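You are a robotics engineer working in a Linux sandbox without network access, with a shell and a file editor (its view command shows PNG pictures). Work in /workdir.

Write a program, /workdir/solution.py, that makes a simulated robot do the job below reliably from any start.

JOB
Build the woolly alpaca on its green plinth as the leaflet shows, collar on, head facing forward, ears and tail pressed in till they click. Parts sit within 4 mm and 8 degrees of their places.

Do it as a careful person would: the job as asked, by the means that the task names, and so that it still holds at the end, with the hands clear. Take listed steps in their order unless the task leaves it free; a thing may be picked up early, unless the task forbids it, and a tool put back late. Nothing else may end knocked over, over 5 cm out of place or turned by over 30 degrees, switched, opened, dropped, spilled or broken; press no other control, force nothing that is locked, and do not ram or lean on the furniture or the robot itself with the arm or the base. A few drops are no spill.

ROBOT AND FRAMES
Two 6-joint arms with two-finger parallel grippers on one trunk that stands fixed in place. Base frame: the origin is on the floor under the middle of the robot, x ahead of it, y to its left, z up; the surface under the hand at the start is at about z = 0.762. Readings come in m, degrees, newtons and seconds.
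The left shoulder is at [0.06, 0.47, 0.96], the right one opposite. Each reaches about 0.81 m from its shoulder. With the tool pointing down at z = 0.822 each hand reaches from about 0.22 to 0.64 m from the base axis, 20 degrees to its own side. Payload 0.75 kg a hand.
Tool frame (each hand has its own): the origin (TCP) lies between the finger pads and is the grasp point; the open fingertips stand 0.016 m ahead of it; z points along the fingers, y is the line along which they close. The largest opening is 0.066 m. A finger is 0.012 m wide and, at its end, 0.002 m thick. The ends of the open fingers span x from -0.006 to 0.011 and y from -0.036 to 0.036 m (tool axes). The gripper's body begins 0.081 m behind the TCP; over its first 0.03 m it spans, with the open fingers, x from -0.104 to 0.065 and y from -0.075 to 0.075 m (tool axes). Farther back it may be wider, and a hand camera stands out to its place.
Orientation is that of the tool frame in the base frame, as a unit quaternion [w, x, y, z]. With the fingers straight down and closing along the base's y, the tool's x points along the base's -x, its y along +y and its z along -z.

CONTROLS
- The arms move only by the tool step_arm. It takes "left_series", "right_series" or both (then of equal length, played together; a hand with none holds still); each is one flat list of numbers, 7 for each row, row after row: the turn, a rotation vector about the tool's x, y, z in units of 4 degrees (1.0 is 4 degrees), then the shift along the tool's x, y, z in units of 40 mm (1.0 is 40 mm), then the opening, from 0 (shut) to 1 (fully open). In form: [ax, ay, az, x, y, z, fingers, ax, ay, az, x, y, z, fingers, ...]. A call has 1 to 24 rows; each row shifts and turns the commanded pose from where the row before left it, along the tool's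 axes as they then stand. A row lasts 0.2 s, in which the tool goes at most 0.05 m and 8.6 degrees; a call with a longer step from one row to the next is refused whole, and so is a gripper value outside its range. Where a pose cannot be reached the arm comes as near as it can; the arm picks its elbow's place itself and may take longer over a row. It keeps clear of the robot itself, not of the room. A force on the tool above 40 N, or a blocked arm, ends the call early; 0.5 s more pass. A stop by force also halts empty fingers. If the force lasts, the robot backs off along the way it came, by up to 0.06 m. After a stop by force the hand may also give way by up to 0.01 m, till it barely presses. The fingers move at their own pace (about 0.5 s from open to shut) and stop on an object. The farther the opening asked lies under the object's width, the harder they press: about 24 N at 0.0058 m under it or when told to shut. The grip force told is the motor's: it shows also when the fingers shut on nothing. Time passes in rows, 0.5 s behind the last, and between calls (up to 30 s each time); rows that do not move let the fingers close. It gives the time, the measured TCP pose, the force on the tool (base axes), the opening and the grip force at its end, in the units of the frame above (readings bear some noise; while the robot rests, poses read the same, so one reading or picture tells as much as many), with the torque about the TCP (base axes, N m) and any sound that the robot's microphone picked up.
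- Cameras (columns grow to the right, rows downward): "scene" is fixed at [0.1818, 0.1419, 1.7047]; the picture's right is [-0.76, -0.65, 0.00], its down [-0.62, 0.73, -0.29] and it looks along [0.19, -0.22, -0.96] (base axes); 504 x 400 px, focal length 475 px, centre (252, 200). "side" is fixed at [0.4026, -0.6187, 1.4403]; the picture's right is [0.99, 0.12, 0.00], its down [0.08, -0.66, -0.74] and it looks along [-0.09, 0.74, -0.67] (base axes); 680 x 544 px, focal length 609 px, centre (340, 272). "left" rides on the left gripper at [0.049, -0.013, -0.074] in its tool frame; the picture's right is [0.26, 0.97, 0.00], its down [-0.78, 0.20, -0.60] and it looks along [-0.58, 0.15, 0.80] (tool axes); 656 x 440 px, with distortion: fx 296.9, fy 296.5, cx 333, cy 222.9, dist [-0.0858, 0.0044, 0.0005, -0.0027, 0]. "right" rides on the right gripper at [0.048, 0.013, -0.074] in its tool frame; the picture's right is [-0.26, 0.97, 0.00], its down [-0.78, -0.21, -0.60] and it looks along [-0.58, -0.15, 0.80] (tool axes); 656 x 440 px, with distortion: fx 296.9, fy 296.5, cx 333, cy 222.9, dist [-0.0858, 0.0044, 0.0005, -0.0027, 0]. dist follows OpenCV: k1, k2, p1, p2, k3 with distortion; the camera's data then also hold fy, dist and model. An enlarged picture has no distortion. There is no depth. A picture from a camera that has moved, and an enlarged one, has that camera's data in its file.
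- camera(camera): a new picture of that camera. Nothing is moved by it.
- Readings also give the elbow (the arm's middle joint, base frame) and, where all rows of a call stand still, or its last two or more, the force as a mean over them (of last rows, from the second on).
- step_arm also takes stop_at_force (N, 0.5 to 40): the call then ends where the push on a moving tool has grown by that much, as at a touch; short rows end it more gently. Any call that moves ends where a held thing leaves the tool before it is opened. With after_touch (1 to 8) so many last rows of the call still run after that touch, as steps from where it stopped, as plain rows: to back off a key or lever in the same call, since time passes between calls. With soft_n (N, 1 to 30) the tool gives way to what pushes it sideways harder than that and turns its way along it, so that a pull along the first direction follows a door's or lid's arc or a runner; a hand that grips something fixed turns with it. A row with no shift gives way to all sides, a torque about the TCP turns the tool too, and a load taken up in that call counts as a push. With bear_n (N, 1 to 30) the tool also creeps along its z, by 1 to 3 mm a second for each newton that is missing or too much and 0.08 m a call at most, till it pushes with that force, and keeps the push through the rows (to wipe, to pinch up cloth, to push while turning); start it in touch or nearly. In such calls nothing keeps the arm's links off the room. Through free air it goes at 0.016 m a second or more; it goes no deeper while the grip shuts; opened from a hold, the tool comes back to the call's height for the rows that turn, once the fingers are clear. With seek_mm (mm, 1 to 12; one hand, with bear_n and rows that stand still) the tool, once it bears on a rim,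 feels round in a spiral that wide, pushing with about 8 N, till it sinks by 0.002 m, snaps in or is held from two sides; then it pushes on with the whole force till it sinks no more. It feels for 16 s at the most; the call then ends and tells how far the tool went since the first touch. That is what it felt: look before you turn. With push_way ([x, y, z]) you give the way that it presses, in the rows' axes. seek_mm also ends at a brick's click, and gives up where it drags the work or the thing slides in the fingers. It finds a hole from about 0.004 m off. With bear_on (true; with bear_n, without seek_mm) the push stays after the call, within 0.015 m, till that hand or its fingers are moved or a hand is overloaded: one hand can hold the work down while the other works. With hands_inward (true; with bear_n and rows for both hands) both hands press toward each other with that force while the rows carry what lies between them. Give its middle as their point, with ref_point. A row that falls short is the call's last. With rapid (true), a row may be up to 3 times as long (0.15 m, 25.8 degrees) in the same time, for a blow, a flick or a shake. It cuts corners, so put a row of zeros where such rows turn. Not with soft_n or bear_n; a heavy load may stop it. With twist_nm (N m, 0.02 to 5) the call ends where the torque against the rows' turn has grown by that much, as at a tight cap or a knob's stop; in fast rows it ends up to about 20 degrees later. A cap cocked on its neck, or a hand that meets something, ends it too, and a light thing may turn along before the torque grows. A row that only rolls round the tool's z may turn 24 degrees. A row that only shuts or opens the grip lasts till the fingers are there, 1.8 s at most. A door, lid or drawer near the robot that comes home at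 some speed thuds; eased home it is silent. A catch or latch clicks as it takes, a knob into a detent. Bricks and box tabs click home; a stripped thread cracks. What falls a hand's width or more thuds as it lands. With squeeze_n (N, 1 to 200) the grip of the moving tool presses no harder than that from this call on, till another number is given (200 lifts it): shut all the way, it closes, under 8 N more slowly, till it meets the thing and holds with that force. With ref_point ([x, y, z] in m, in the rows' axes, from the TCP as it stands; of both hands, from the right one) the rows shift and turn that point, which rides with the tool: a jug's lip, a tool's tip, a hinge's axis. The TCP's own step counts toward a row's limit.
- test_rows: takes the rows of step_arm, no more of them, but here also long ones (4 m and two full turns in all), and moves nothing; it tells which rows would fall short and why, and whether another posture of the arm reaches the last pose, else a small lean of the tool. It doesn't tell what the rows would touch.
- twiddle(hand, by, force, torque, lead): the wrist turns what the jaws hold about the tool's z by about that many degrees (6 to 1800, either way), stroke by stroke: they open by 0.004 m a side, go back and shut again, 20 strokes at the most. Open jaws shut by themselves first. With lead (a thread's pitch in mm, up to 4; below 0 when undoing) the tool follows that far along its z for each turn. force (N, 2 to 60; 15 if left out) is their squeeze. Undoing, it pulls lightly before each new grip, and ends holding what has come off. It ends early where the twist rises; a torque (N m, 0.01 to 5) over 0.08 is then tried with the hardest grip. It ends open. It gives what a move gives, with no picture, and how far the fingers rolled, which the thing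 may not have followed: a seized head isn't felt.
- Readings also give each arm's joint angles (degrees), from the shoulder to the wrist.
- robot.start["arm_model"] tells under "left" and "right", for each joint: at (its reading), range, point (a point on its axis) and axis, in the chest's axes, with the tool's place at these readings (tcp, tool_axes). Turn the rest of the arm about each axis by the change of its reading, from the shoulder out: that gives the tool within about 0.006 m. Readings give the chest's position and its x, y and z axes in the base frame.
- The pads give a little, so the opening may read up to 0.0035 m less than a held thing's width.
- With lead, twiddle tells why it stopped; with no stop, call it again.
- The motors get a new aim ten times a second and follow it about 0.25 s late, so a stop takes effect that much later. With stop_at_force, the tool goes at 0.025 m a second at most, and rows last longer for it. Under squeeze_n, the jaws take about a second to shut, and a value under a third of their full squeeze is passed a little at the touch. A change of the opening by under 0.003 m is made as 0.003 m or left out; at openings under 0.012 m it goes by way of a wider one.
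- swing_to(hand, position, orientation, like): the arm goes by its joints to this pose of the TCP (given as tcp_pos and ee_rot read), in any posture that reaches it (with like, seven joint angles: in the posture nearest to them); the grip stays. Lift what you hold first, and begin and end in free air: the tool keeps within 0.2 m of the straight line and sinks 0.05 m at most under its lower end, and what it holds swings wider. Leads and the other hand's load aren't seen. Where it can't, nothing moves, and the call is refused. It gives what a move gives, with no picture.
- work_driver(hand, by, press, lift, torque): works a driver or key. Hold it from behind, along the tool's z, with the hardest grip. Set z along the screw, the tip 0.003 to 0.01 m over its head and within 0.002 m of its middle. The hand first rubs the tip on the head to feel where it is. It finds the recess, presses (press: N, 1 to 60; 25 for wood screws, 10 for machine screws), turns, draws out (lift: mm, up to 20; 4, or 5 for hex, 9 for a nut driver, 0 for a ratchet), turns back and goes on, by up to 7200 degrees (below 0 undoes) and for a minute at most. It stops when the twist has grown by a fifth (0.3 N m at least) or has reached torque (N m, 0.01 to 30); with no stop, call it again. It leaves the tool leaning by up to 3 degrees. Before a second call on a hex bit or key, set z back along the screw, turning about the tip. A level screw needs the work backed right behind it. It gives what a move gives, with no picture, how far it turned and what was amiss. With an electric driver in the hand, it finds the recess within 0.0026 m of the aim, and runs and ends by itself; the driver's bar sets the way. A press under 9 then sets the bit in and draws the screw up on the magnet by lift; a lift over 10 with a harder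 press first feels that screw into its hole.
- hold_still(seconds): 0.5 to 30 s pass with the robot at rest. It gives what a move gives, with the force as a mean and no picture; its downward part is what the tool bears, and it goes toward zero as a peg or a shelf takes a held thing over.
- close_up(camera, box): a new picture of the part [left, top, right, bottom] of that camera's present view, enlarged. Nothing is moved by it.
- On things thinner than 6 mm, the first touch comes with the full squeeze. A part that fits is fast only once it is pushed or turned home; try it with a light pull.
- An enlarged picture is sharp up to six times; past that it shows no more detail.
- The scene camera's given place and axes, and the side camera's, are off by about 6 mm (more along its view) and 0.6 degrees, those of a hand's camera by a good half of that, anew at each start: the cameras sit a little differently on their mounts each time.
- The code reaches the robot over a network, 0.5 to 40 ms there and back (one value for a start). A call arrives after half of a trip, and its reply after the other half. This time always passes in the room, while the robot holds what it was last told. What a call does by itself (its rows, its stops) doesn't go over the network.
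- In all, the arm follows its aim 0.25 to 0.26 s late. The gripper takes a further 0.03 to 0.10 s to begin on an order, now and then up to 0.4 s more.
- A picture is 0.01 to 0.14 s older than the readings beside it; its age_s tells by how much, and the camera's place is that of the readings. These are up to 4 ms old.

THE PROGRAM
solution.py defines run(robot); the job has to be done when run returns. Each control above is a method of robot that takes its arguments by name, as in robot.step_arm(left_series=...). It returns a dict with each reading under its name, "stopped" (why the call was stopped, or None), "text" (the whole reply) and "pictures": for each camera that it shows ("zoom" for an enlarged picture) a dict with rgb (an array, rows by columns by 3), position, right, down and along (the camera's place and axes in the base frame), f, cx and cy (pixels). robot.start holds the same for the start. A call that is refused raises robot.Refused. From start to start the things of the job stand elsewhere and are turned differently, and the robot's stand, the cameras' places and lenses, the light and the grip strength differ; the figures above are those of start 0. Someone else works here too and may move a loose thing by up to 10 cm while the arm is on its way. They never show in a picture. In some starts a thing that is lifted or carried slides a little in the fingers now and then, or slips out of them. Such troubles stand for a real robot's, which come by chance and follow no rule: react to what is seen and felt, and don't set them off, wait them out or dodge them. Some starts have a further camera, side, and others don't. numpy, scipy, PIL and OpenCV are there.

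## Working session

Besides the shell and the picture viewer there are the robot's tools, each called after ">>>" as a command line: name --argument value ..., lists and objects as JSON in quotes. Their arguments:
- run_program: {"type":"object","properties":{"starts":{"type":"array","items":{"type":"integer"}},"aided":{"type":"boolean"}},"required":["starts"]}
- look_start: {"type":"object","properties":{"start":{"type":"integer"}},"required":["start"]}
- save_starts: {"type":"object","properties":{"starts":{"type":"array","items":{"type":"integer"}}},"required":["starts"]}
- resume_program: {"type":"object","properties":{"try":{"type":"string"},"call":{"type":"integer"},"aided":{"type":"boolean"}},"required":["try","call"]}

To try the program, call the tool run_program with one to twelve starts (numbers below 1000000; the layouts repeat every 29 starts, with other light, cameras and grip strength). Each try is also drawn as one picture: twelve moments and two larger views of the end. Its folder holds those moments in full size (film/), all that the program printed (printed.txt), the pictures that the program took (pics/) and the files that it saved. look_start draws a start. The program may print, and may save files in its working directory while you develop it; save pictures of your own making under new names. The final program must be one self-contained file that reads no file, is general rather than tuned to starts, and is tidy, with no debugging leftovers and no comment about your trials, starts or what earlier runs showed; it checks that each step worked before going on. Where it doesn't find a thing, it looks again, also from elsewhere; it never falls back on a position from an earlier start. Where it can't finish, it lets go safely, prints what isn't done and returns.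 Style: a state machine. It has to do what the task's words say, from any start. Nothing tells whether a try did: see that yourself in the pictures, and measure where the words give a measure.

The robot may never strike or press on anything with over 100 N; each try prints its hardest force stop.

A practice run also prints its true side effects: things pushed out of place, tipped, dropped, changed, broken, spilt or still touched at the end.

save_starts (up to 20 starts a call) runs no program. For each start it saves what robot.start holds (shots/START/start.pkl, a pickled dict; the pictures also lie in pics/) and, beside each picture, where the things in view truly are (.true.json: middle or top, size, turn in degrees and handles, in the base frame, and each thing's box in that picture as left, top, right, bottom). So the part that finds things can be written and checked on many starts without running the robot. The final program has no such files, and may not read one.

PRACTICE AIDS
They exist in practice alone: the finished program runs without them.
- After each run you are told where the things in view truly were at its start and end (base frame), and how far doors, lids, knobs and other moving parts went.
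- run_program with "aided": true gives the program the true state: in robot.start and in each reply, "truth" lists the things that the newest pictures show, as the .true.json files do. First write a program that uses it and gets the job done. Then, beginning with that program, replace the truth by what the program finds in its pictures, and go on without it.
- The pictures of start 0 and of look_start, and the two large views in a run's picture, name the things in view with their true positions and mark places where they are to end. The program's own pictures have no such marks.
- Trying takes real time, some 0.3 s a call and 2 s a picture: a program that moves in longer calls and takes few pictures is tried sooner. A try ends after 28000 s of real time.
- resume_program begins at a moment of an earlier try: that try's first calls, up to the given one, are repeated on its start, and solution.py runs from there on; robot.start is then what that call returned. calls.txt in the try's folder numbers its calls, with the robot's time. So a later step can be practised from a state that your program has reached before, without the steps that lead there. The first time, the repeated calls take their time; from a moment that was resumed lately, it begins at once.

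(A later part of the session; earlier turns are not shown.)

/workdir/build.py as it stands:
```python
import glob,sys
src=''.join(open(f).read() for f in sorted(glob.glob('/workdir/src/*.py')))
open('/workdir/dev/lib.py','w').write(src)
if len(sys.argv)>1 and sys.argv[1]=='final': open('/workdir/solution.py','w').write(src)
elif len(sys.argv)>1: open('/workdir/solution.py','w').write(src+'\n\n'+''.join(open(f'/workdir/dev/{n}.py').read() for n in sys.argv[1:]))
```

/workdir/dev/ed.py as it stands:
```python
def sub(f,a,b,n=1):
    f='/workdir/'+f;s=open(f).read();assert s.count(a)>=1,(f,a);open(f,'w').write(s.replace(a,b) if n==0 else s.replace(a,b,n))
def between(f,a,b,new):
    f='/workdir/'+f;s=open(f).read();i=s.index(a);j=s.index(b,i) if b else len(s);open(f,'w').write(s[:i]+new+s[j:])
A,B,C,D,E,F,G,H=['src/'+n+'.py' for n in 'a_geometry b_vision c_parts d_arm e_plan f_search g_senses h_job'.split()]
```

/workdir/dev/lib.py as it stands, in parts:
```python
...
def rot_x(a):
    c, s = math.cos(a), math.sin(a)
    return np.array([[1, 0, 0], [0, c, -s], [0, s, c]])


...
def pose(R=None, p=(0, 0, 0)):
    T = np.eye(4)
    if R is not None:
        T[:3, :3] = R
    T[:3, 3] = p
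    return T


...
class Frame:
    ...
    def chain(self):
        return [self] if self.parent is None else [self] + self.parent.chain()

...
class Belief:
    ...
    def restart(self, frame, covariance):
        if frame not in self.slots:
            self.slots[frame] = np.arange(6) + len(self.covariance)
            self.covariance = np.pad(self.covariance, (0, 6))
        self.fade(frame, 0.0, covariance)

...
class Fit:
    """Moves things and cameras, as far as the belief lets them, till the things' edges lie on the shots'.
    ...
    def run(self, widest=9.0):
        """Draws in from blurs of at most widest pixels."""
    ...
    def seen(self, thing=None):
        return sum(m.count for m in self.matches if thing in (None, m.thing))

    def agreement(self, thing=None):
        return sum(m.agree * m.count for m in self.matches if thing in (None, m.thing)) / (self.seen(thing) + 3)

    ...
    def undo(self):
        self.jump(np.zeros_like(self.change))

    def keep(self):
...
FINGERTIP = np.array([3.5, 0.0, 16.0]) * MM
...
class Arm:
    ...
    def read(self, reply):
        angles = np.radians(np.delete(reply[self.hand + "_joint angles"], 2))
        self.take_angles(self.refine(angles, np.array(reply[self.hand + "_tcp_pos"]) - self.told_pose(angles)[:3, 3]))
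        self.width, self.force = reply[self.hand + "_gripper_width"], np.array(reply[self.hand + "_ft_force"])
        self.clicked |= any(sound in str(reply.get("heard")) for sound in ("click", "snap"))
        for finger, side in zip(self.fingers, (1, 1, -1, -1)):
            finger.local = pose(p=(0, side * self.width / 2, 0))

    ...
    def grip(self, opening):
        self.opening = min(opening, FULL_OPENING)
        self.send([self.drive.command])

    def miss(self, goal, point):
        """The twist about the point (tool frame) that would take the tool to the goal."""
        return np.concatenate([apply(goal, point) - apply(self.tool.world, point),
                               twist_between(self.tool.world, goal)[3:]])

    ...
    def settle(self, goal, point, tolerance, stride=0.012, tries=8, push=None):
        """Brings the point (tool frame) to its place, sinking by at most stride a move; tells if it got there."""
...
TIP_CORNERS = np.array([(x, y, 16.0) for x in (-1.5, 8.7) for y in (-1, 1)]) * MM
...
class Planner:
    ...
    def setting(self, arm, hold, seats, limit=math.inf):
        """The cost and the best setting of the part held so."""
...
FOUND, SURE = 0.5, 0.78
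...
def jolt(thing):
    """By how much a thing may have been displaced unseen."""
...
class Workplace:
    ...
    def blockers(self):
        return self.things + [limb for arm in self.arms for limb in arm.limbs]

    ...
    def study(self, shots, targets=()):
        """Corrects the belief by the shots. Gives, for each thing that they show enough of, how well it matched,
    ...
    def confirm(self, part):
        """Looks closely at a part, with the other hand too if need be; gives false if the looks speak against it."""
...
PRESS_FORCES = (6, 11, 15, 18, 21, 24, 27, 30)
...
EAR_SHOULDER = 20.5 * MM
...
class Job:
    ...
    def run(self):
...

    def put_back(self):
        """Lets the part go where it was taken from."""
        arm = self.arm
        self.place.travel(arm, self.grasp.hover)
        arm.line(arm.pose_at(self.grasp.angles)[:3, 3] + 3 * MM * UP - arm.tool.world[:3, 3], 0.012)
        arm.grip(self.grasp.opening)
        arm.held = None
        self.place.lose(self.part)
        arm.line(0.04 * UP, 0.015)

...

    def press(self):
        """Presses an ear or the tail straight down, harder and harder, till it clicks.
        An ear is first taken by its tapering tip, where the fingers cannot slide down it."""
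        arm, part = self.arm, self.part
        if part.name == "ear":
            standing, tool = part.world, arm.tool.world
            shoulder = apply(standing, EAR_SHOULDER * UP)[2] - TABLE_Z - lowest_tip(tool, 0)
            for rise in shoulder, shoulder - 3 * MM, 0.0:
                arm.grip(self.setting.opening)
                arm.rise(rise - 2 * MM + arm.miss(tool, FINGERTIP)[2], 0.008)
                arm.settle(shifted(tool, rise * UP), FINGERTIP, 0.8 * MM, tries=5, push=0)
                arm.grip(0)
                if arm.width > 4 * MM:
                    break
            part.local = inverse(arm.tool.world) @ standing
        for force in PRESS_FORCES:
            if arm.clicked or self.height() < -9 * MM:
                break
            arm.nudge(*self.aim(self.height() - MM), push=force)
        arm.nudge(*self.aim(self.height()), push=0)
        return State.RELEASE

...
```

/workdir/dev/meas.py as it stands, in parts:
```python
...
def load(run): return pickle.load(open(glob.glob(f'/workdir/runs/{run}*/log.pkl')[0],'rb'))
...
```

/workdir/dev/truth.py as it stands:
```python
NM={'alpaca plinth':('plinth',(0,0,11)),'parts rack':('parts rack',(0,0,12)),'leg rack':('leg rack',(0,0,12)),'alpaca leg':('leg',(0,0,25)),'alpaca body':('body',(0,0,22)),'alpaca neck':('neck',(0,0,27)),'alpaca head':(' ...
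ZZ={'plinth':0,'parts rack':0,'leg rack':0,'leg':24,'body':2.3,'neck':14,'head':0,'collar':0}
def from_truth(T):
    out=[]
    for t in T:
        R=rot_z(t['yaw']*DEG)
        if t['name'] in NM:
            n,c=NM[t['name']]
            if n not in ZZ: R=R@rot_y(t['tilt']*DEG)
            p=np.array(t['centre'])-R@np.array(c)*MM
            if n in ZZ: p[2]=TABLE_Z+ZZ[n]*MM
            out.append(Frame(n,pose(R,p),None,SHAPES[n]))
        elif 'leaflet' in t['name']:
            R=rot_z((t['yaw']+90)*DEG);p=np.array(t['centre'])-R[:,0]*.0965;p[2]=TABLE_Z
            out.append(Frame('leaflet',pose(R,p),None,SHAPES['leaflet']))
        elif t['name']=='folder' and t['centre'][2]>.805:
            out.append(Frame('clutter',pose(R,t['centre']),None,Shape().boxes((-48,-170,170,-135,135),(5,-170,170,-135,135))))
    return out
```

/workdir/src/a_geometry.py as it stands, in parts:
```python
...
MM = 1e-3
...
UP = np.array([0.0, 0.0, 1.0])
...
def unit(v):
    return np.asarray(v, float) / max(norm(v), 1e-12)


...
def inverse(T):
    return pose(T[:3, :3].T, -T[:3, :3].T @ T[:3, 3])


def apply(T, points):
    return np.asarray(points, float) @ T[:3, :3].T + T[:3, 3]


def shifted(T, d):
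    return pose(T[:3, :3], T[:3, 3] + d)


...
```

```bash
cd /workdir && python3 - <<'E'
exec(open('dev/ed.py').read())
between(G,"    def shows_part(self","    def confirm(",'''    def turn_round(self, shot, ear, score):
        """An ear looks much the same end for end: it is turned round if the shot shows it better so. Gives its score."""
        local, covariance = ear.local, self.belief.covariance.copy()
        ear.local = local @ pose(rot_x(math.pi), (0, 0, 0.02))
        self.belief.restart(ear, jolt(ear))
        fit = Fit(self.belief, [shot], [ear], self.blockers()).run()
        if fit.seen() >= 16 and fit.agreement() > score + 0.05:
            fit.keep()
            return fit.agreement()
        fit.undo()
        ear.local, self.belief.covariance = local, covariance
        return score

    def shows_part(self, shot, part):
        """Studies a close shot of the part; tells whether the part is there, or None if the shot can't tell."""
        root = part.chain()[-1]
        scores = self.study([shot], list(dict.fromkeys([root, part])))
        if part not in scores:
            return None
        if part.name == "ear" and part is root and FOUND - 0.15 < scores[part] < SURE - 0.08:
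            scores[part] = self.turn_round(shot, part, scores[part])
        least = FOUND + 0.08 * (part.name != "tail") - 0.06 * (part.name == "ear" and part is root)
        return scores[part] > least and scores.get(root, 1) > FOUND - 0.1

''')
E
for d in runs/01[789]_start*; do python3 - $d <<'P'
import sys,re
d=sys.argv[1];L=open(d+'/trace.txt').read().splitlines();part=None;o=None
for l in L:
    w=l.split()
    if len(w)>2 and w[1]=='PLAN': part=w[2];plan=' '.join(w[-7:-1])
    if len(w)>2 and w[1]=='==' and w[2]=='PRESS' and part=='ear': o=[d[5:],w[0],plan]
    elif o is not None:
        if w[1]=='grip' and w[2]=='0.00': o.append('g'+w[3])
        if w[1]=='n' and w[2] not in('0','None'): o.append(w[2]+':'+w[-1])
        if w[1]=='REPLY': o.append(w[2] if w[3]=='None' else 'LEFT')
        if w[1]=='==': print(*o);o=None
P
done
```

```text
017_start2 [535] tilt 75 open 34 w 12 g0.00 6:1.1 11:1.0 snap 15:-0.5
017_start2 [586] tilt 82 open 21 w 12 g7.20 6:0.7 11:0.3 snap 15:-0.9
017_start20 [505] tilt 82 open 34 w 12 g7.30 6:1.9 11:1.7 15:1.7 snap 18:0.4
017_start21 [559] tilt 75 open 34 w 12 g0.00 6:1.8 11:1.4 snap 15:0.4
017_start26 [496] tilt 82 open 34 w 12 g6.90 6:1.2 11:1.4 15:0.9 snap 18:-0.2
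017_start6 [452] tilt 82 open 17 w 12 g7.60 6:1.3 11:1.0 15:1.0 snap 18:-0.1
017_start6 [536] tilt 52 open 34 w 12 g0.00 6:-1.3 11:-5.7 15:-5.9 18:-6.2 21:-6.3 24:-6.3 27:-6.3 30:-6.7
017_start6 [570] tilt 52 open 34 w 12 g7.00 6:0.9 11:0.7 snap 15:-0.6
017_start8 [505] tilt 75 open 34 w 12 g6.80 6:0.8 11:0.5 15:0.5 snap 18:-0.8
017_start8 [558] tilt 82 open 34 w 12 g7.20 6:-0.0 11:-1.0 15:-1.4 snap 18:-2.6
017_start9 [498] tilt 75 open 34 w 12 g8.30 6:0.5 11:0.1 snap 15:-1.0
017_start9 [588] tilt 75 open 34 w 12 g8.30 6:0.5 11:0.1 snap 15:-1.1
018_start10 [525] tilt 75 open 26 w 12 g8.20 6:2.1 11:1.6 snap 15:0.1
018_start10 [580] tilt 82 open 34 w 12 g7.80 6:2.8 11:2.6 15:2.2 snap 18:1.2
018_start11 [685] tilt 68 open 34 w 12 g7.60 6:0.8 11:0.6 snap 15:-0.7
018_start11 [738] tilt 98 open 34 w 12 g9.40 6:0.0 11:-0.3 snap 15:-1.1
018_start12 [546] tilt 60 open 34 w 12 g0.00 g9.80 6:2.1 11:1.7 snap 15:0.4
018_start12 [587] tilt 75 open 34 w 12 g8.70 6:0.3 11:-0.0 15:-0.2 18:-0.6 21:-0.6 24:-0.8 27:-0.9 30:-0.9
018_start12 [617] tilt 75 open 34 w 12 g8.10 6:-0.3 11:-0.8 15:-1.0 18:-1.1 21:-1.2 24:-1.5 27:-1.5 30:-1.8
018_start12 [646] tilt 75 open 34 w 12 g8.10 6:-0.2 11:-0.4 15:-0.6 18:-0.7 21:-0.9 24:-1.1 27:-1.0 30:-1.2
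018_start12 [676] tilt 75 open 34 w 12 g8.10 6:-0.3 11:-0.7 15:-0.8 18:-1.0 21:-1.0 24:-1.0 27:-1.3 30:-3.8
018_start12 [751] tilt 82 open 34 w 12 g8.10 6:0.9 11:0.3 snap 15:-0.7
018_start13 [491] tilt 82 open 34 w 12 g8.10 6:1.1 11:0.8 snap 15:-0.2
018_start14 [518] tilt 60 open 34 w 12 g8.40 6:1.0 11:1.0 snap 15:-0.4
018_start14 [609] tilt 75 open 34 w 12 g8.80 6:-0.5 11:-0.9 snap 15:-1.8
018_start20 [537] tilt 68 open 34 w 12 g7.50 6:0.9 11:0.6 15:0.4 snap 18:-0.7
018_start21 [512] tilt 52 open 34 w 12 g7.50 6:1.3 11:0.9 snap 15:-0.4
018_start21 [595] tilt 52 open 34 w 12 g8.40 6:1.0 11:0.3 snap 15:-0.6
018_start26 [508] tilt 82 open 34 w 12 g8.50 6:1.0 11:0.9 15:0.5 snap 18:-0.6
018_start26 [594] tilt 60 open 34 w 12 g0.00 g0.00 g10.80 6:0.2 11:0.0 15:-3.3 18:-7.7 21:-8.0 24:-8.3 27:-8.4 30:-8.3
018_start26 [645] tilt 75 open 34 w 12 g7.60 6:0.3 11:-0.1 snap 15:-1.5
019_start13 [513] tilt 52 open 34 w 12 g6.70 6:1.5 11:1.5 15:1.3 snap 18:0.4
019_start13 [567] tilt 90 open 34 w 12 g8.90 6:1.3 11:1.0 snap 15:-0.0
019_start15 [567] tilt 75 open 34 w 12 g8.30 6:0.5 11:0.1 snap 15:-0.7
019_start15 [613] tilt 105 open 34 w 12 g9.00 6:0.7 11:0.5 snap 15:0.1
019_start16 [498] tilt 82 open 34 w 12 g7.80 6:1.4 11:0.8 15:0.5 snap 18:-0.4
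019_start16 [541] tilt 82 open 34 w 12 g8.10 6:1.5 11:1.0 15:1.1 snap 18:-0.1
019_start17 [583] tilt 82 open 34 w 12 g9.00 6:1.2 11:0.9 snap 15:-0.4
019_start17 [632] tilt 82 open 34 w 12 g9.00 6:-0.7 11:-0.7 15:-1.1 snap 18:-2.4
019_start18 [572] tilt 52 open 34 w 12 g0.00 g0.00 g9.50 6:-0.4 LEFT
019_start18 [623] tilt 75 open 34 w 12 g8.40 6:-0.3 11:-0.7 snap 15:-1.6
019_start18 [673] tilt -90 open 34 w 12 g10.10 6:-0.2 11:-0.1 snap 15:-1.5
019_start20 [560] tilt 75 open 34 w 12 g8.40 6:0.3 11:0.1 15:0.1 snap 18:-1.2
019_start20 [613] tilt 82 open 34 w 12 g8.30 6:1.6 11:1.2 15:0.9 snap 18:-0.1
019_start22 [528] tilt 82 open 34 w 12 g8.00 6:-0.1 11:-0.3 snap 15:-1.5
019_start22 [579] tilt -60 open 34 w 12 g0.00 g9.00 6:1.6 11:1.5 15:0.8 snap 18:0.3
019_start23 [551] tilt 75 open 34 w 12 g7.60 6:0.7 11:0.6 snap 15:-0.6
019_start23 [606] tilt 75 open 34 w 12 g7.80 6:1.5 11:1.3 snap 15:0.0
```

```bash
cd /workdir && awk -F'[][]' '$2>=545 && $2<=600' runs/019_start18/trace.txt | cut -c1-170; python3 - <<'E'
exec(open('/workdir/dev/rs.py').read())
L=load('019_start18')
for i in range(555,596):
    n,k,r=L[i]
    for t in r.get('truth',[]) or []:
        if t['name']=='alpaca ear' and t['centre'][2]>.9: print(i+1,n,t['centre'],t.get('tilt'),t['yaw'])
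E
```

```text
[545] travel left [ 47. -11. 113.  11.  33. -15.] err [ 0.2 -0.1 -0.2 -0.3  0.3  0.4] 0.0s
[546] travel right [55. 23. 81. -6. 26.  9.] err [ 0.1 -0.1  0.6 -0.8 -0.4  0.7] 0.1s
[546] == ALIGN
[548] study [547, 548] *ear=0.88 [-0.  0.  0. -0. -0. -0.] [ 0.4  0.9 -0.1 -0.8  0.8 -0. ] 0.1s
[549]   n None [ 0.2  0.5 -4.9] -> [ 1.  -1.   0.7  0.2 -0.1 -0.2] F [ 4.  5. -0.] h 16.3
[550]   n None [ 1.  -1.   0.7] -> [-0.5  0.5 -0.1  0.1  0.   0.4] F [ 0. -1.  0.] h 17.1
[550] settle True 2 [ 0.2  0.5 -4.9] -> [-0.5  0.5 -0.1  0.1  0.   0.4]
[552] study [551, 552] *ear=0.87 [-0.  0.  0. -0. -0.  0.] [ 0.1  0.3  0.   0.  -0.1  0. ] 0.0s
[553]   n None [-0.2  0.4 -4.3] -> [-1.  -0.7 -2.6 -0.1  0.2  0.4] F [-0. -0. -0.] h 15.6
[554]   n None [-1.  -0.7 -2.6] -> [-0.8 -0.3  0.2 -0.1  0.3  0.3] F [ 3.  4. -0.] h 12.8
[555]   n None [-0.8 -0.3  0.2] -> [-1.  -0.2  0.  -0.1  0.5  0.3] F [-0.  0. -0.] h 13.0
[556]   n None [-1.  -0.2  0. ] -> [ 1.1 -1.4  0.2 -0.2  0.1 -0.2] F [-0.  0. -0.] h 12.8
[557]   n None [ 1.1 -1.4  0.2] -> [ 0.  -0.7  0.4 -0.2  0.  -0.1] F [ 1.  2. -0.] h 12.6
[558]   n None [ 0.  -0.7  0.4] -> [-0.1 -0.6  0.3 -0.2  0.  -0.1] F [-1. -0. -0.] h 12.7
[559]   n None [-0.1 -0.6  0.3] -> [-0.2 -0.6  0.1 -0.3  0.  -0.1] F [-1. -1. -2.] h 12.9
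[560]   n None [-0.2 -0.6  0.1] -> [-0.2 -0.8 -0.1 -0.3  0.  -0.1] F [-1. -0. -1.] h 13.1
[560] settle True 8 [-0.2  0.4 -4.3] -> [-0.2 -0.8 -0.1 -0.3  0.  -0.1]
[560] == INSERT
[561]   n 0.01 [-0.2 -0.8 -2.2] -> [ 0.3  0.6 -0.7  0.2 -0.2 -0.1] F [0. 1. 2.] h 11.6
[562]   n 0.01 [ 0.3  0.6 -2.2] -> [ 0.7  0.4 -0.9  0.3 -0.3 -0.1] F [-0. -1.  1.] h 10.2
[563]   n 0.01 [ 0.7  0.4 -2.2] -> [ 0.3  0.2 -1.2  0.1  0.1 -0.3] F [-0.  1.  1.] h 9.2
[564]   n 0.01 [ 0.3  0.2 -2.2] -> [ 0.3  0.2 -1.7  0.1  0.  -0.2] F [-0. -1.  2.] h 8.7
[565]   n 0.81 [ 0.3  0.2 -2.2] -> [ 0.4  0.2 -1.3  0.2  0.  -0.3] F [ 0. -0.  2.] h 7.8
[566]   n 0.01 [ 0.4  0.2 -2.2] -> [ 0.1 -0.1 -1.8  0.1 -0.  -0.3] F [ 0. -1.  2.] h 7.4
[567]   n 0.81 [ 0.1 -0.1 -2.2] -> [ 0.5 -0.  -0.8  0.3 -0.1 -0.4] F [-1.  0.  1.] h 5.9
[568]   n 0.01 [ 0.5 -0.  -2.2] -> [ 0.6  0.  -1.2  0.4 -0.1 -0.4] F [-2. -3.  0.] h 4.9
[569]   n 0.01 [ 0.6  0.  -4. ] -> [-0.  -0.2 -0.4  0.3 -0.1 -0.5] F [-0.  1.  1.] h 1.3
[570]   n 0.01 [-0.  -0.2 -2.3] -> [-0.1 -0.5 -2.   0.3 -0.1 -0.6] F [-3. -4.  2.] h 1.0
[571]   n 0.81 [-0.1 -0.5 -2. ] -> [-1.1 -0.4 -2.2 -0.3  0.  -0.2] F [3. 5. 0.] h 1.2
[572]   n 1.61 [-1.1 -0.4 -2.2] -> [-0.5  0.3 -2.  -0.3  0.2 -0.3] F [4. 5. 1.] h 1.0
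[572] == PRESS
[573] grip 22.40 22.70
[574]   n 0 [0. 0. 8.] -> [-0.1  1.3  0.1  0.1  0.1  0.1] F [ 1.  3. -1.] h 6.7
[575]   n 0 [-0.1  1.3  6.7] -> [ 0.6 -0.3 -0.2  0.  -0.2 -0.1] F [ 0.  2. -2.] h 13.6
[576]   n 0 [0.7 0.8 1.8] -> [-0.2 -0.8 -0.8 -0.6  0.2 -0.3] F [ 0.  0. -0.] h 16.1
[577]   n 0 [-0.2 -0.8 -0.8] -> [-0.   0.2  0.4 -0.2  0.  -0.3] F [-1. -0. -0.] h 15.0
[577] settle True 2 [0.7 0.8 1.8] -> [-0.   0.2  0.4 -0.2  0.  -0.3]
[578] grip 0.00 0.00
[579] grip 22.40 22.10
[580]   n 0 [ 0.1  0.1 -3.5] -> [-0.2  0.2 -0.4  0.  -0.2 -0.4] F [-1. -1.  0.] h 12.8
[580] settle True 1 [ 0.1  0.1 -3.5] -> [-0.2  0.2 -0.4  0.  -0.2 -0.4]
[581] grip 0.00 0.00
[582] grip 22.40 22.10
[583]   n 0 [ -0.4   0.2 -11.5] -> [ 0.8  0.6 -1.5  0.2 -0.1 -0.8] F [0. 1. 2.] h 2.6
[584]   n 0 [ 0.8  0.6 -1.5] -> [ 0.8  0.4  2.8  0.4 -0.4 -0.8] F [-0. -1.  2.] h -1.8
[585]   n 0 [0.8 0.4 2.8] -> [-1.1 -0.5 -0.2 -0.1 -0.  -0.5] F [-0.  1. -2.] h 1.2
[586]   n 0 [-1.1 -0.5 -0.2] -> [-2.   1.2 -0.4  0.2  0.  -0.1] F [ 3.  5. -1.] h 1.4
[587]   n 0 [-2.   1.2 -0.4] -> [ 0.3  0.8  1.   0.2  0.1 -0.1] F [4. 4. 0.] h 0.0
[587] settle True 5 [ -0.4   0.2 -11.5] -> [ 0.3  0.8  1.   0.2  0.1 -0.1]
[588] grip 0.00 9.50
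[589]   n 6 [-0.5  0.3 -1. ] -> [ 0.4  0.9  0.4 -0.2  0.1 -0.5] F [2. 4. 6.] h -0.4
[590] REPLY None stopped in row 1 (right hand): the held thing left the tool; the commanded pose is now the measured one
[590] HALTED stopped in row 1 (right hand): the held thing left the tool; the commanded pose is now the measured one
[590] == RECOVER
[591] grip 0.00 0.00
[592]   n 0 [0. 0. 6.] -> [ 0.2  0.2  3.6 -0.2 -0.   0.1] F [ 3.  4. -2.]
[593]   n 0 [0.2 0.2 6. ] -> [-0.4 -0.7  2.1 -0.1 -0.1  0.1] F [-0.  0. -3.]
[594]   n 0 [-0.4 -0.7  5.6] -> [-0.4 -0.  -1.4 -0.3  0.1  0.1] F [ 0. -0. -3.]
[595] == SURVEY
556 step_arm [0.406, 0.049, 0.993] 1 -130.0
557 step_arm [0.407, 0.048, 0.993] 1 -130.0
558 step_arm [0.407, 0.048, 0.993] 1 -130.0
559 step_arm [0.407, 0.048, 0.993] 1 -130.0
560 step_arm [0.407, 0.048, 0.993] 1 -130.0
561 step_arm [0.407, 0.047, 0.992] 1 -130.0
562 step_arm [0.407, 0.047, 0.99] 1 -130.0
563 step_arm [0.407, 0.048, 0.989] 1 -130.0
564 step_arm [0.407, 0.048, 0.989] 1 -130.0
565 step_arm [0.407, 0.048, 0.988] 1 -130.0
566 step_arm [0.407, 0.048, 0.987] 1 -130.0
567 step_arm [0.407, 0.048, 0.986] 1 -130.0
568 step_arm [0.407, 0.048, 0.985] 1 -130.0
569 step_arm [0.407, 0.048, 0.982] 1 -130.0
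570 step_arm [0.407, 0.049, 0.981] 1 -130.0
571 step_arm [0.408, 0.048, 0.981] 1 -130.0
572 step_arm [0.407, 0.048, 0.981] 1 -130.0
573 step_arm [0.408, 0.048, 0.981] 0 -130.0
574 step_arm [0.408, 0.048, 0.981] 0 -130.0
575 step_arm [0.408, 0.048, 0.981] 0 -130.0
576 step_arm [0.408, 0.048, 0.981] 0 -130.0
577 step_arm [0.408, 0.048, 0.981] 0 -130.0
578 step_arm [0.412, 0.054, 0.983] 4 -92.0
579 step_arm [0.412, 0.054, 0.983] 4 -92.0
580 step_arm [0.412, 0.054, 0.983] 4 -92.0
581 step_arm [0.412, 0.055, 0.983] 7 -94.0
582 step_arm [0.411, 0.053, 0.983] 4 -97.0
583 step_arm [0.411, 0.053, 0.983] 4 -97.0
584 step_arm [0.411, 0.053, 0.983] 4 -97.0
585 step_arm [0.411, 0.053, 0.983] 4 -97.0
586 step_arm [0.411, 0.053, 0.983] 4 -97.0
587 step_arm [0.411, 0.053, 0.983] 4 -97.0
588 step_arm [0.411, 0.054, 0.983] 4 -96.0
589 step_arm [0.41, 0.054, 0.981] 3 -96.0
590 step_arm [0.416, 0.055, 0.983] 5 -60.0
591 step_arm [0.416, 0.054, 0.983] 5 -60.0
592 step_arm [0.407, 0.048, 0.981] 0 -69.0
593 step_arm [0.407, 0.049, 0.982] 1 -69.0
594 step_arm [0.407, 0.048, 0.981] 0 -69.0
595 step_arm [0.407, 0.048, 0.981] 0 -69.0
596 step_arm [0.407, 0.048, 0.981] 0 -69.0
```

```bash
cd /workdir && grep -n "def unit" -A3 src/a_geometry.py && python3 - <<'E'
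exec(open('dev/ed.py').read())
between(H,"    def press(self):","        for force in PRESS_FORCES:",'''    def press(self):
        """Presses an ear or the tail straight down, harder and harder, till it clicks."""
        arm = self.arm
        if self.part.name == "ear":
            self.take_by_tip()
''')
sub(H,'''    def put_back(self):''','''    def take_by_tip(self):
        """Takes a standing ear by its tapering tip, where the fingers cannot slide down it, and far enough
        behind their ends that they don't squeeze it out."""
        arm, standing, tool = self.arm, self.part.world, self.arm.tool.world
        corners, ahead = apply(tool, TIP_CORNERS), tool[:3, 2] * (1, 1, 0)
        gap = apply(standing, EAR_SHOULDER * UP) - corners[np.argmin(corners[:, 2])]
        advance = max(gap @ unit(ahead) + min(9 * ahead @ ahead - 2, 5) * MM, 0) * unit(ahead)
        for rise in gap[2], gap[2] - 3 * MM, 0.0:
            arm.grip(self.setting.opening)
            arm.rise(rise - 2 * MM + arm.miss(tool, FINGERTIP)[2], 0.008)
            arm.settle(shifted(tool, rise * UP + advance), FINGERTIP, 0.8 * MM, tries=5, push=0)
            arm.grip(0)
            if arm.width > 4 * MM:
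                break
        self.part.local = inverse(arm.tool.world) @ standing

    def put_back(self):''')
E
sed -n 1,140p src/a_geometry.py
```

```text
61:def unit(v):
62-    return np.asarray(v, float) / max(norm(v), 1e-12)
63-
64-
import itertools
import math
from collections import Counter, namedtuple
from enum import Enum, auto
from functools import cached_property, lru_cache

import cv2
import numpy as np
from scipy.spatial import ConvexHull

cv2.setNumThreads(1)

MM = 1e-3
DEG = math.pi / 180
TABLE_Z = 0.762
UP = np.array([0.0, 0.0, 1.0])
HANDS = ("left", "right")


# ----------------------------------------------------------------------------------------------
# Rigid transforms
# ----------------------------------------------------------------------------------------------

def rot_x(a):
    c, s = math.cos(a), math.sin(a)
    return np.array([[1, 0, 0], [0, c, -s], [0, s, c]])


def rot_y(a):
    c, s = math.cos(a), math.sin(a)
    return np.array([[c, 0, s], [0, 1, 0], [-s, 0, c]])


def rot_z(a):
    c, s = math.cos(a), math.sin(a)
    return np.array([[c, -s, 0], [s, c, 0], [0, 0, 1]])


def rot_exp(v):
    return cv2.Rodrigues(np.array(v, float))[0]


def rot_log(R):
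    v = 0.5 * np.array([R[2, 1] - R[1, 2], R[0, 2] - R[2, 0], R[1, 0] - R[0, 1]])
    s, c = norm(v), 0.5 * (R[0, 0] + R[1, 1] + R[2, 2] - 1)
    if s < 1e-4:
        return v if c > 0 else cv2.Rodrigues(np.array(R, float))[0].ravel()
    return v * (math.atan2(s, c) / s)


def rot_between(a, b):
    """The shortest turn that takes direction a to direction b."""
    axis = cross(a, b)
    return rot_exp(unit(axis) * math.atan2(norm(axis), float(np.dot(a, b))))


def norm(v):
    return math.sqrt(float(np.dot(v, v)))


def unit(v):
    return np.asarray(v, float) / max(norm(v), 1e-12)


def cross(a, b):
    return np.array([a[1] * b[2] - a[2] * b[1], a[2] * b[0] - a[0] * b[2], a[0] * b[1] - a[1] * b[0]])


def skew(v):
    return np.array([[0, -v[2], v[1]], [v[2], 0, -v[0]], [-v[1], v[0], 0]])


def angle_between(a, b):
    return math.atan2(norm(cross(a, b)), float(np.dot(a, b)))


def heading(v):
    return math.atan2(v[1], v[0])


def wrap(a, period=2 * math.pi):
    return (a + period / 2) % period - period / 2


def pose(R=None, p=(0, 0, 0)):
    T = np.eye(4)
    if R is not None:
        T[:3, :3] = R
    T[:3, 3] = p
    return T


def inverse(T):
    return pose(T[:3, :3].T, -T[:3, :3].T @ T[:3, 3])


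def apply(T, points):
    return np.asarray(points, float) @ T[:3, :3].T + T[:3, 3]


def shifted(T, d):
    return pose(T[:3, :3], T[:3, 3] + d)


def nudged(T, twist):
    """T shifted by twist[:3] and turned about its own origin by twist[3:], in its parent's axes."""
    return pose(rot_exp(twist[3:]) @ T[:3, :3], T[:3, 3] + twist[:3])


def twist_between(A, B):
    """The twist that nudges A to B."""
    return np.concatenate([B[:3, 3] - A[:3, 3], rot_log(B[:3, :3] @ A[:3, :3].T)])


def spread(shift_mm, turn_deg, pivot=None):
    """A twist's covariance; the turns are about pivot (measured from the origin) if one is given."""
    sigma = np.concatenate([np.broadcast_to(shift_mm, 3) * MM, np.broadcast_to(turn_deg, 3) * DEG])
    A = np.eye(6)
    if pivot is not None:
        A[:3, 3:] = skew(pivot)
    return A @ np.diag(sigma ** 2) @ A.T


class Frame:
    """A rigid thing, placed relative to its parent or, without one, in the base frame."""

    def __init__(self, name, local=None, parent=None, shape=None):
        self.name, self.parent, self.shape = name, parent, shape
        self.local = np.eye(4) if local is None else local

    @property
    def world(self):
        return self.local if self.parent is None else self.parent.world @ self.local

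    def chain(self):
        return [self] if self.parent is None else [self] + self.parent.chain()

    def hang_on(self, parent):
        world = self.world
        self.parent = parent
```

```bash
cd /workdir && python3 build.py tools && python3 -c "import solution" && cp -r src old/src_020
```

```text
(no output)
```

>>> run_program --starts '[24,25,27,28,41,43,35,36]' --aided true

```text
start 24: the program ran to its end; ended at 677 s after 616 calls; force stops 0; side effects: none; picture: runs/020_start24/film.png
truly, at the start (base frame, m): alpaca plinth middle [0.516, 0.017, 0.773], turned -94.0 degrees; alpaca leg middle [0.492, 0.249, 0.811], turned -75.0 degrees; alpaca leg middle [0.544, 0.264, 0.811], turned -75.0 degrees; alpaca leg middle [0.505, 0.203, 0.811], turned -75.0 degrees; alpaca leg middle [0.557, 0.217, 0.811], turned -75.0 degrees; alpaca body middle [0.382, 0.25, 0.786], turned 95.0 degrees; alpaca neck middle [0.291, -0.124, 0.803], turned 103.0 degrees; beaded collar middle [0.352, -0.14, 0.767], turned -98.0 degrees; alpaca head middle [0.406, 0.007, 0.778], turned -2.0 degrees; alpaca ear middle [0.352, 0.061, 0.768], turned -90.0 degrees; alpaca ear middle [0.587, 0.105, 0.768], turned 93.0 degrees; pompom tail middle [0.356, -0.089, 0.771], turned -141.0 degrees; parts rack middle [0.465, -0.15, 0.774], turned -90.0 degrees; leg rack middle [0.525, 0.233, 0.774], turned -75.0 degrees
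truly, at the end (base frame, m): alpaca plinth middle [0.516, 0.017, 0.773], turned -94.0 degrees; alpaca leg middle [0.5, -0.022, 0.809], turned 163.0 degrees; alpaca leg middle [0.532, 0.056, 0.809], turned -109.0 degrees; alpaca leg middle [0.526, -0.024, 0.809], turned 161.0 degrees; alpaca leg middle [0.506, 0.058, 0.809], turned -94.0 degrees; alpaca body middle [0.516, 0.017, 0.86], turned -95.0 degrees; alpaca neck middle [0.513, -0.023, 0.91], turned 85.0 degrees; beaded collar middle [0.513, -0.023, 0.887], turned 123.0 degrees; alpaca head middle [0.512, -0.035, 0.954], turned -95.0 degrees; alpaca ear middle [0.504, -0.019, 0.98], turned 141.0 degrees; alpaca ear middle [0.523, -0.021, 0.98], turned 158.0 degrees; pompom tail middle [0.52, 0.063, 0.89], turned -161.0 degrees; folder middle [0.395, 0.529, 0.81], turned -88.0 degrees; folder middle [0.395, 0.533, 0.8], turned -93.0 degrees; folder middle [0.395, 0.551, 0.79], turned -85.0 degrees; folder middle [0.395, 0.541, 0.778], turned -92.0 degrees

start 25: the program ran to its end; ended at 771 s after 626 calls; force stops 0; side effects: none; picture: runs/020_start25/film.png
truly, at the start (base frame, m): alpaca plinth middle [0.397, 0.009, 0.773], turned -84.0 degrees; alpaca leg middle [0.415, 0.206, 0.811], turned -98.0 degrees; alpaca leg middle [0.469, 0.199, 0.811], turned -98.0 degrees; alpaca leg middle [0.409, 0.159, 0.811], turned -98.0 degrees; alpaca leg middle [0.462, 0.151, 0.811], turned -98.0 degrees; alpaca body middle [0.271, 0.141, 0.786], turned -65.0 degrees; alpaca neck middle [0.305, -0.179, 0.803], turned -136.0 degrees; beaded collar middle [0.53, -0.132, 0.767], turned -67.0 degrees; alpaca head middle [0.335, -0.114, 0.778], turned 177.0 degrees; alpaca ear middle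 [0.257, -0.034, 0.768], turned 53.0 degrees; alpaca ear middle [0.459, -0.14, 0.768], turned -51.0 degrees; pompom tail middle [0.474, -0.208, 0.771], turned 64.0 degrees; leg rack middle [0.439, 0.179, 0.774], turned -98.0 degrees; parts rack middle [0.402, -0.205, 0.774], turned -84.0 degrees; woolly alpaca leaflet middle [0.673, 0.011, 0.895], turned -90.0 degrees; folder middle [0.345, 0.479, 0.81], turned -88.0 degrees
truly, at the end (base frame, m): alpaca plinth middle [0.398, 0.008, 0.773], turned -84.0 degrees; alpaca leg middle [0.406, 0.049, 0.809], turned -114.0 degrees; alpaca leg middle [0.415, -0.031, 0.809], turned 112.0 degrees; alpaca leg middle [0.389, -0.033, 0.809], turned 141.0 degrees; alpaca leg middle [0.38, 0.046, 0.809], turned -130.0 degrees; alpaca body middle [0.398, 0.008, 0.86], turned -84.0 degrees; alpaca neck middle [0.402, -0.032, 0.91], turned 6.0 degrees; beaded collar middle [0.402, -0.031, 0.887], turned -47.0 degrees; alpaca head middle [0.403, -0.044, 0.954], turned -84.0 degrees; alpaca ear middle [0.411, -0.028, 0.98], turned -115.0 degrees; alpaca ear middle [0.392, -0.03, 0.98], turned -126.0 degrees; pompom tail middle [0.393, 0.054, 0.89], turned -122.0 degrees; folder middle [0.345, 0.479, 0.81], turned -88.0 degrees; folder middle [0.345, 0.483, 0.8], turned -93.0 degrees; folder middle [0.345, 0.501, 0.79], turned -85.0 degrees; folder middle [0.345, 0.491, 0.778], turned -92.0 degrees

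start 27: the program ran to its end; ended at 798 s after 753 calls; force stops 9, the hardest at 59 N; side effects: none; picture: runs/020_start27/film.png
truly, at the start (base frame, m): alpaca plinth middle [0.476, -0.019, 0.773], turned -65.0 degrees; alpaca leg middle [0.427, 0.173, 0.811], turned -109.0 degrees; alpaca leg middle [0.478, 0.155, 0.811], turned -109.0 degrees; alpaca leg middle [0.411, 0.127, 0.811], turned -109.0 degrees; alpaca leg middle [0.462, 0.11, 0.811], turned -109.0 degrees; alpaca body middle [0.279, 0.116, 0.786], turned -80.0 degrees; alpaca neck middle [0.348, 0.074, 0.803], turned 68.0 degrees; beaded collar middle [0.342, -0.107, 0.767], turned -125.0 degrees; alpaca head middle [0.32, 0.233, 0.778], turned 29.0 degrees; alpaca ear middle [0.363, -0.046, 0.768], turned 139.0 degrees; alpaca ear middle [0.495, -0.168, 0.768], turned 61.0 degrees; pompom tail middle [0.276, -0.123, 0.771], turned -30.0 degrees; parts rack middle [0.415, -0.2, 0.774], turned -90.0 degrees; leg rack middle [0.444, 0.141, 0.774], turned -109.0 degrees; folder middle [0.345, 0.479, 0.81], turned -88.0 degrees
truly, at the end (base frame, m): alpaca plinth middle [0.476, -0.02, 0.773], turned -65.0 degrees; alpaca leg middle [0.447, 0.011, 0.809], turned 174.0 degrees; alpaca leg middle [0.471, 0.022, 0.809], turned -140.0 degrees; alpaca leg middle [0.505, -0.051, 0.809], turned 130.0 degrees; alpaca leg middle [0.481, -0.062, 0.809], turned -169.0 degrees; alpaca body middle [0.476, -0.02, 0.86], turned 115.0 degrees; alpaca neck middle [0.459, 0.016, 0.91], turned 25.0 degrees; beaded collar middle [0.458, 0.017, 0.887], turned -115.0 degrees; alpaca head middle [0.454, 0.027, 0.954], turned 115.0 degrees; alpaca ear middle [0.469, 0.018, 0.98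], turned 131.0 degrees; alpaca ear middle [0.495, -0.168, 0.768], turned 61.0 degrees; pompom tail middle [0.495, -0.061, 0.89], turned -147.0 degrees; folder middle [0.361, 0.49, 0.81], turned -84.0 degrees; folder middle [0.354, 0.476, 0.8], turned -92.0 degrees; folder middle [0.351, 0.496, 0.79], turned -85.0 degrees; folder middle [0.349, 0.488, 0.778], turned -92.0 degrees
Not done: ear

start 28: the program ran to its end; ended at 760 s after 642 calls; force stops 0; side effects: none; picture: runs/020_start28/film.png
truly, at the start (base frame, m): alpaca plinth middle [0.368, 0.014, 0.773], turned -30.0 degrees; alpaca leg middle [0.398, 0.196, 0.811], turned -85.0 degrees; alpaca leg middle [0.452, 0.201, 0.811], turned -85.0 degrees; alpaca leg middle [0.403, 0.148, 0.811], turned -85.0 degrees; alpaca leg middle [0.457, 0.153, 0.811], turned -85.0 degrees; alpaca body middle [0.312, 0.202, 0.786], turned 101.0 degrees; alpaca neck middle [0.462, -0.19, 0.803], turned -42.0 degrees; beaded collar middle [0.283, -0.229, 0.767], turned -155.0 degrees; alpaca head middle [0.279, -0.104, 0.778], turned 161.0 degrees; alpaca ear middle [0.498, -0.029, 0.768], turned 96.0 degrees; alpaca ear middle [0.353, -0.085, 0.768], turned 2.0 degrees; pompom tail middle [0.521, -0.144, 0.771], turned -125.0 degrees; parts rack middle [0.398, -0.212, 0.774], turned -62.0 degrees; leg rack middle [0.428, 0.175, 0.774], turned -85.0 degrees; woolly alpaca leaflet middle [0.703, -0.062, 0.895], turned -96.0 degrees
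truly, at the end (base frame, m): alpaca plinth middle [0.367, 0.015, 0.773], turned -31.0 degrees; alpaca leg middle [0.326, 0.024, 0.809], turned -105.0 degrees; alpaca leg middle [0.408, 0.006, 0.809], turned -45.0 degrees; alpaca leg middle [0.395, -0.016, 0.809], turned 41.0 degrees; alpaca leg middle [0.34, 0.047, 0.809], turned 135.0 degrees; alpaca body middle [0.367, 0.015, 0.86], turned -31.0 degrees; alpaca neck middle [0.402, -0.005, 0.91], turned 60.0 degrees; beaded collar middle [0.401, -0.006, 0.887], turned -141.0 degrees; alpaca head middle [0.412, -0.011, 0.954], turned -30.0 degrees; alpaca ear middle [0.404, 0.005, 0.98], turned -146.0 degrees; alpaca ear middle [0.394, -0.012, 0.98], turned -136.0 degrees; pompom tail middle [0.328, 0.039, 0.89], turned -124.0 degrees; folder middle [0.345, 0.479, 0.81], turned -88.0 degrees; folder middle [0.345, 0.483, 0.8], turned -93.0 degrees; folder middle [0.345, 0.501, 0.79], turned -85.0 degrees; folder middle [0.345, 0.491, 0.778], turned -92.0 degrees

start 41: the program ran to its end; ended at 706 s after 614 calls; force stops 0; side effects: none; picture: runs/020_start41/film.png
truly, at the start (base frame, m): alpaca plinth middle [0.427, -0.125, 0.773], turned -90.0 degrees; alpaca leg middle [0.419, 0.107, 0.811], turned -110.0 degrees; alpaca leg middle [0.47, 0.088, 0.811], turned -110.0 degrees; alpaca leg middle [0.403, 0.062, 0.811], turned -110.0 degrees; alpaca leg middle [0.453, 0.043, 0.811], turned -110.0 degrees; alpaca body middle [0.296, -0.076, 0.786], turned -136.0 degrees; alpaca neck middle [0.355, -0.19, 0.803], turned 78.0 degrees; beaded collar middle [0.519, -0.208, 0.767], turned 101.0 degrees; alpaca head middle [0.541, -0.107, 0.778], turned 118.0 degrees; alpaca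 ear middle [0.484, -0.019, 0.768], turned 115.0 degrees; alpaca ear middle [0.499, -0.26, 0.768], turned 170.0 degrees; pompom tail middle [0.27, -0.279, 0.771], turned 69.0 degrees; leg rack middle [0.436, 0.075, 0.774], turned -110.0 degrees; folder middle [0.345, 0.379, 0.81], turned -88.0 degrees; folder middle [0.345, 0.383, 0.8], turned -93.0 degrees; folder middle [0.345, 0.391, 0.778], turned -92.0 degrees
truly, at the end (base frame, m): alpaca plinth middle [0.428, -0.123, 0.773], turned -88.0 degrees; alpaca leg middle [0.417, -0.163, 0.809], turned 0.0 degrees; alpaca leg middle [0.414, -0.083, 0.809], turned -88.0 degrees; alpaca leg middle [0.44, -0.082, 0.809], turned -29.0 degrees; alpaca leg middle [0.443, -0.162, 0.809], turned 0.0 degrees; alpaca body middle [0.428, -0.123, 0.86], turned -88.0 degrees; alpaca neck middle [0.43, -0.163, 0.91], turned -178.0 degrees; beaded collar middle [0.429, -0.162, 0.887], turned 73.0 degrees; alpaca head middle [0.43, -0.174, 0.954], turned -88.0 degrees; alpaca ear middle [0.439, -0.159, 0.98], turned 85.0 degrees; alpaca ear middle [0.42, -0.16, 0.98], turned -165.0 degrees; pompom tail middle [0.426, -0.077, 0.89], turned -138.0 degrees; paste tub lid middle [0.36, 0.652, 0.908], turned -90.0 degrees; folder middle [0.345, 0.379, 0.81], turned -88.0 degrees; folder middle [0.345, 0.383, 0.8], turned -93.0 degrees; folder middle [0.345, 0.401, 0.79], turned -85.0 degrees

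start 43: the program ran to its end; ended at 816 s after 664 calls; force stops 0; side effects: none; picture: runs/020_start43/film.png
truly, at the start (base frame, m): alpaca plinth middle [0.507, 0.04, 0.773], turned -87.0 degrees; alpaca leg middle [0.357, 0.288, 0.811], turned -89.0 degrees; alpaca leg middle [0.411, 0.289, 0.811], turned -89.0 degrees; alpaca leg middle [0.358, 0.24, 0.811], turned -89.0 degrees; alpaca leg middle [0.412, 0.241, 0.811], turned -89.0 degrees; alpaca body middle [0.276, 0.147, 0.786], turned -86.0 degrees; alpaca neck middle [0.269, 0.029, 0.803], turned 83.0 degrees; beaded collar middle [0.335, 0.029, 0.767], turned -114.0 degrees; alpaca head middle [0.579, -0.132, 0.778], turned -25.0 degrees; alpaca ear middle [0.28, -0.077, 0.768], turned -65.0 degrees; alpaca ear middle [0.372, -0.048, 0.768], turned 78.0 degrees; pompom tail middle [0.341, -0.092, 0.771], turned -37.0 degrees; parts rack middle [0.415, -0.1, 0.774], turned -90.0 degrees; leg rack middle [0.385, 0.265, 0.774], turned -89.0 degrees
truly, at the end (base frame, m): alpaca plinth middle [0.508, 0.039, 0.773], turned -87.0 degrees; alpaca leg middle [0.493, 0.078, 0.809], turned 139.0 degrees; alpaca leg middle [0.497, -0.002, 0.809], turned 121.0 degrees; alpaca leg middle [0.519, 0.079, 0.809], turned 141.0 degrees; alpaca leg middle [0.524, 0.0, 0.809], turned 107.0 degrees; alpaca body middle [0.508, 0.039, 0.86], turned 93.0 degrees; alpaca neck middle [0.506, 0.079, 0.91], turned 4.0 degrees; beaded collar middle [0.506, 0.079, 0.887], turned -97.0 degrees; alpaca head middle [0.505, 0.09, 0.954], turned 95.0 degrees; alpaca ear middle [0.516, 0.076, 0.98], turned -123.0 degrees; alpaca ear middle [0.497, 0.075, 0.98], turned -160.0 degrees; pompom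 tail middle [0.511, -0.007, 0.89], turned 135.0 degrees; folder middle [0.345, 0.579, 0.81], turned -88.0 degrees; folder middle [0.345, 0.583, 0.8], turned -93.0 degrees; folder middle [0.345, 0.601, 0.79], turned -85.0 degrees; folder middle [0.345, 0.591, 0.778], turned -92.0 degrees

start 35: the program ran to its end; ended at 702 s after 580 calls; force stops 0; side effects: none; picture: runs/020_start35/film.png
truly, at the start (base frame, m): alpaca plinth middle [0.479, -0.081, 0.773], turned 0.0 degrees; alpaca leg middle [0.405, 0.153, 0.811], turned -76.0 degrees; alpaca leg middle [0.457, 0.166, 0.811], turned -76.0 degrees; alpaca leg middle [0.417, 0.106, 0.811], turned -76.0 degrees; alpaca leg middle [0.469, 0.12, 0.811], turned -76.0 degrees; alpaca body middle [0.292, 0.071, 0.786], turned -84.0 degrees; alpaca neck middle [0.339, -0.158, 0.803], turned -156.0 degrees; beaded collar middle [0.566, -0.174, 0.767], turned 51.0 degrees; alpaca head middle [0.276, -0.233, 0.778], turned 79.0 degrees; alpaca ear middle [0.4, -0.207, 0.768], turned 12.0 degrees; alpaca ear middle [0.465, -0.252, 0.768], turned 59.0 degrees; pompom tail middle [0.527, 0.009, 0.771], turned -24.0 degrees; leg rack middle [0.437, 0.136, 0.774], turned -76.0 degrees; parts rack middle [0.398, -0.265, 0.774], turned -92.0 degrees; folder middle [0.345, 0.429, 0.81], turned -88.0 degrees; folder middle [0.345, 0.433, 0.8], turned -93.0 degrees
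truly, at the end (base frame, m): alpaca plinth middle [0.479, -0.082, 0.773], turned 0.0 degrees; alpaca leg middle [0.439, -0.096, 0.809], turned 46.0 degrees; alpaca leg middle [0.519, -0.069, 0.809], turned 16.0 degrees; alpaca leg middle [0.519, -0.095, 0.809], turned -90.0 degrees; alpaca leg middle [0.439, -0.07, 0.809], turned 0.0 degrees; alpaca body middle [0.479, -0.082, 0.86], turned -180.0 degrees; alpaca neck middle [0.439, -0.083, 0.91], turned -180.0 degrees; beaded collar middle [0.44, -0.082, 0.887], turned 52.0 degrees; alpaca head middle [0.427, -0.083, 0.954], turned 180.0 degrees; alpaca ear middle [0.442, -0.073, 0.98], turned -44.0 degrees; alpaca ear middle [0.442, -0.092, 0.98], turned -159.0 degrees; pompom tail middle [0.525, -0.082, 0.89], turned 122.0 degrees; paste tub lid middle [0.36, 0.702, 0.908], turned -90.0 degrees; folder middle [0.345, 0.429, 0.81], turned -88.0 degrees; folder middle [0.345, 0.433, 0.8], turned -93.0 degrees; folder middle [0.345, 0.451, 0.79], turned -85.0 degrees

start 36: the program ran to its end; ended at 645 s after 563 calls; force stops 0; side effects: none; picture: runs/020_start36/film.png
truly, at the start (base frame, m): alpaca plinth middle [0.433, 0.013, 0.773], turned -91.0 degrees; alpaca leg middle [0.442, 0.235, 0.811], turned -120.0 degrees; alpaca leg middle [0.489, 0.208, 0.811], turned -120.0 degrees; alpaca leg middle [0.418, 0.193, 0.811], turned -120.0 degrees; alpaca leg middle [0.465, 0.166, 0.811], turned -120.0 degrees; alpaca body middle [0.281, 0.087, 0.786], turned -114.0 degrees; alpaca neck middle [0.508, -0.036, 0.803], turned -100.0 degrees; beaded collar middle [0.5, -0.115, 0.767], turned -9.0 degrees; alpaca head middle [0.345, -0.064, 0.778], turned 172.0 degrees; alpaca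 ear middle [0.327, -0.146, 0.768], turned 45.0 degrees; alpaca ear middle [0.328, -0.239, 0.768], turned -143.0 degrees; pompom tail middle [0.345, -0.195, 0.776], turned -168.0 degrees; parts rack middle [0.415, -0.2, 0.774], turned -90.0 degrees; leg rack middle [0.454, 0.2, 0.774], turned -120.0 degrees; folder middle [0.345, 0.479, 0.81], turned -88.0 degrees; folder middle [0.345, 0.483, 0.8], turned -93.0 degrees
truly, at the end (base frame, m): alpaca plinth middle [0.434, 0.012, 0.773], turned -91.0 degrees; alpaca leg middle [0.448, 0.052, 0.809], turned -134.0 degrees; alpaca leg middle [0.447, -0.028, 0.809], turned -31.0 degrees; alpaca leg middle [0.422, 0.052, 0.809], turned 15.0 degrees; alpaca leg middle [0.421, -0.028, 0.809], turned 1.0 degrees; alpaca body middle [0.434, 0.012, 0.86], turned 90.0 degrees; alpaca neck middle [0.434, 0.052, 0.91], turned 179.0 degrees; beaded collar middle [0.434, 0.053, 0.887], turned 5.0 degrees; alpaca head middle [0.435, 0.064, 0.954], turned 90.0 degrees; alpaca ear middle [0.425, 0.049, 0.98], turned -115.0 degrees; alpaca ear middle [0.444, 0.049, 0.98], turned -143.0 degrees; pompom tail middle [0.434, -0.034, 0.89], turned -140.0 degrees; folder middle [0.345, 0.479, 0.81], turned -88.0 degrees; folder middle [0.345, 0.483, 0.8], turned -93.0 degrees; folder middle [0.345, 0.501, 0.79], turned -85.0 degrees; folder middle [0.345, 0.491, 0.778], turned -92.0 degrees
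```

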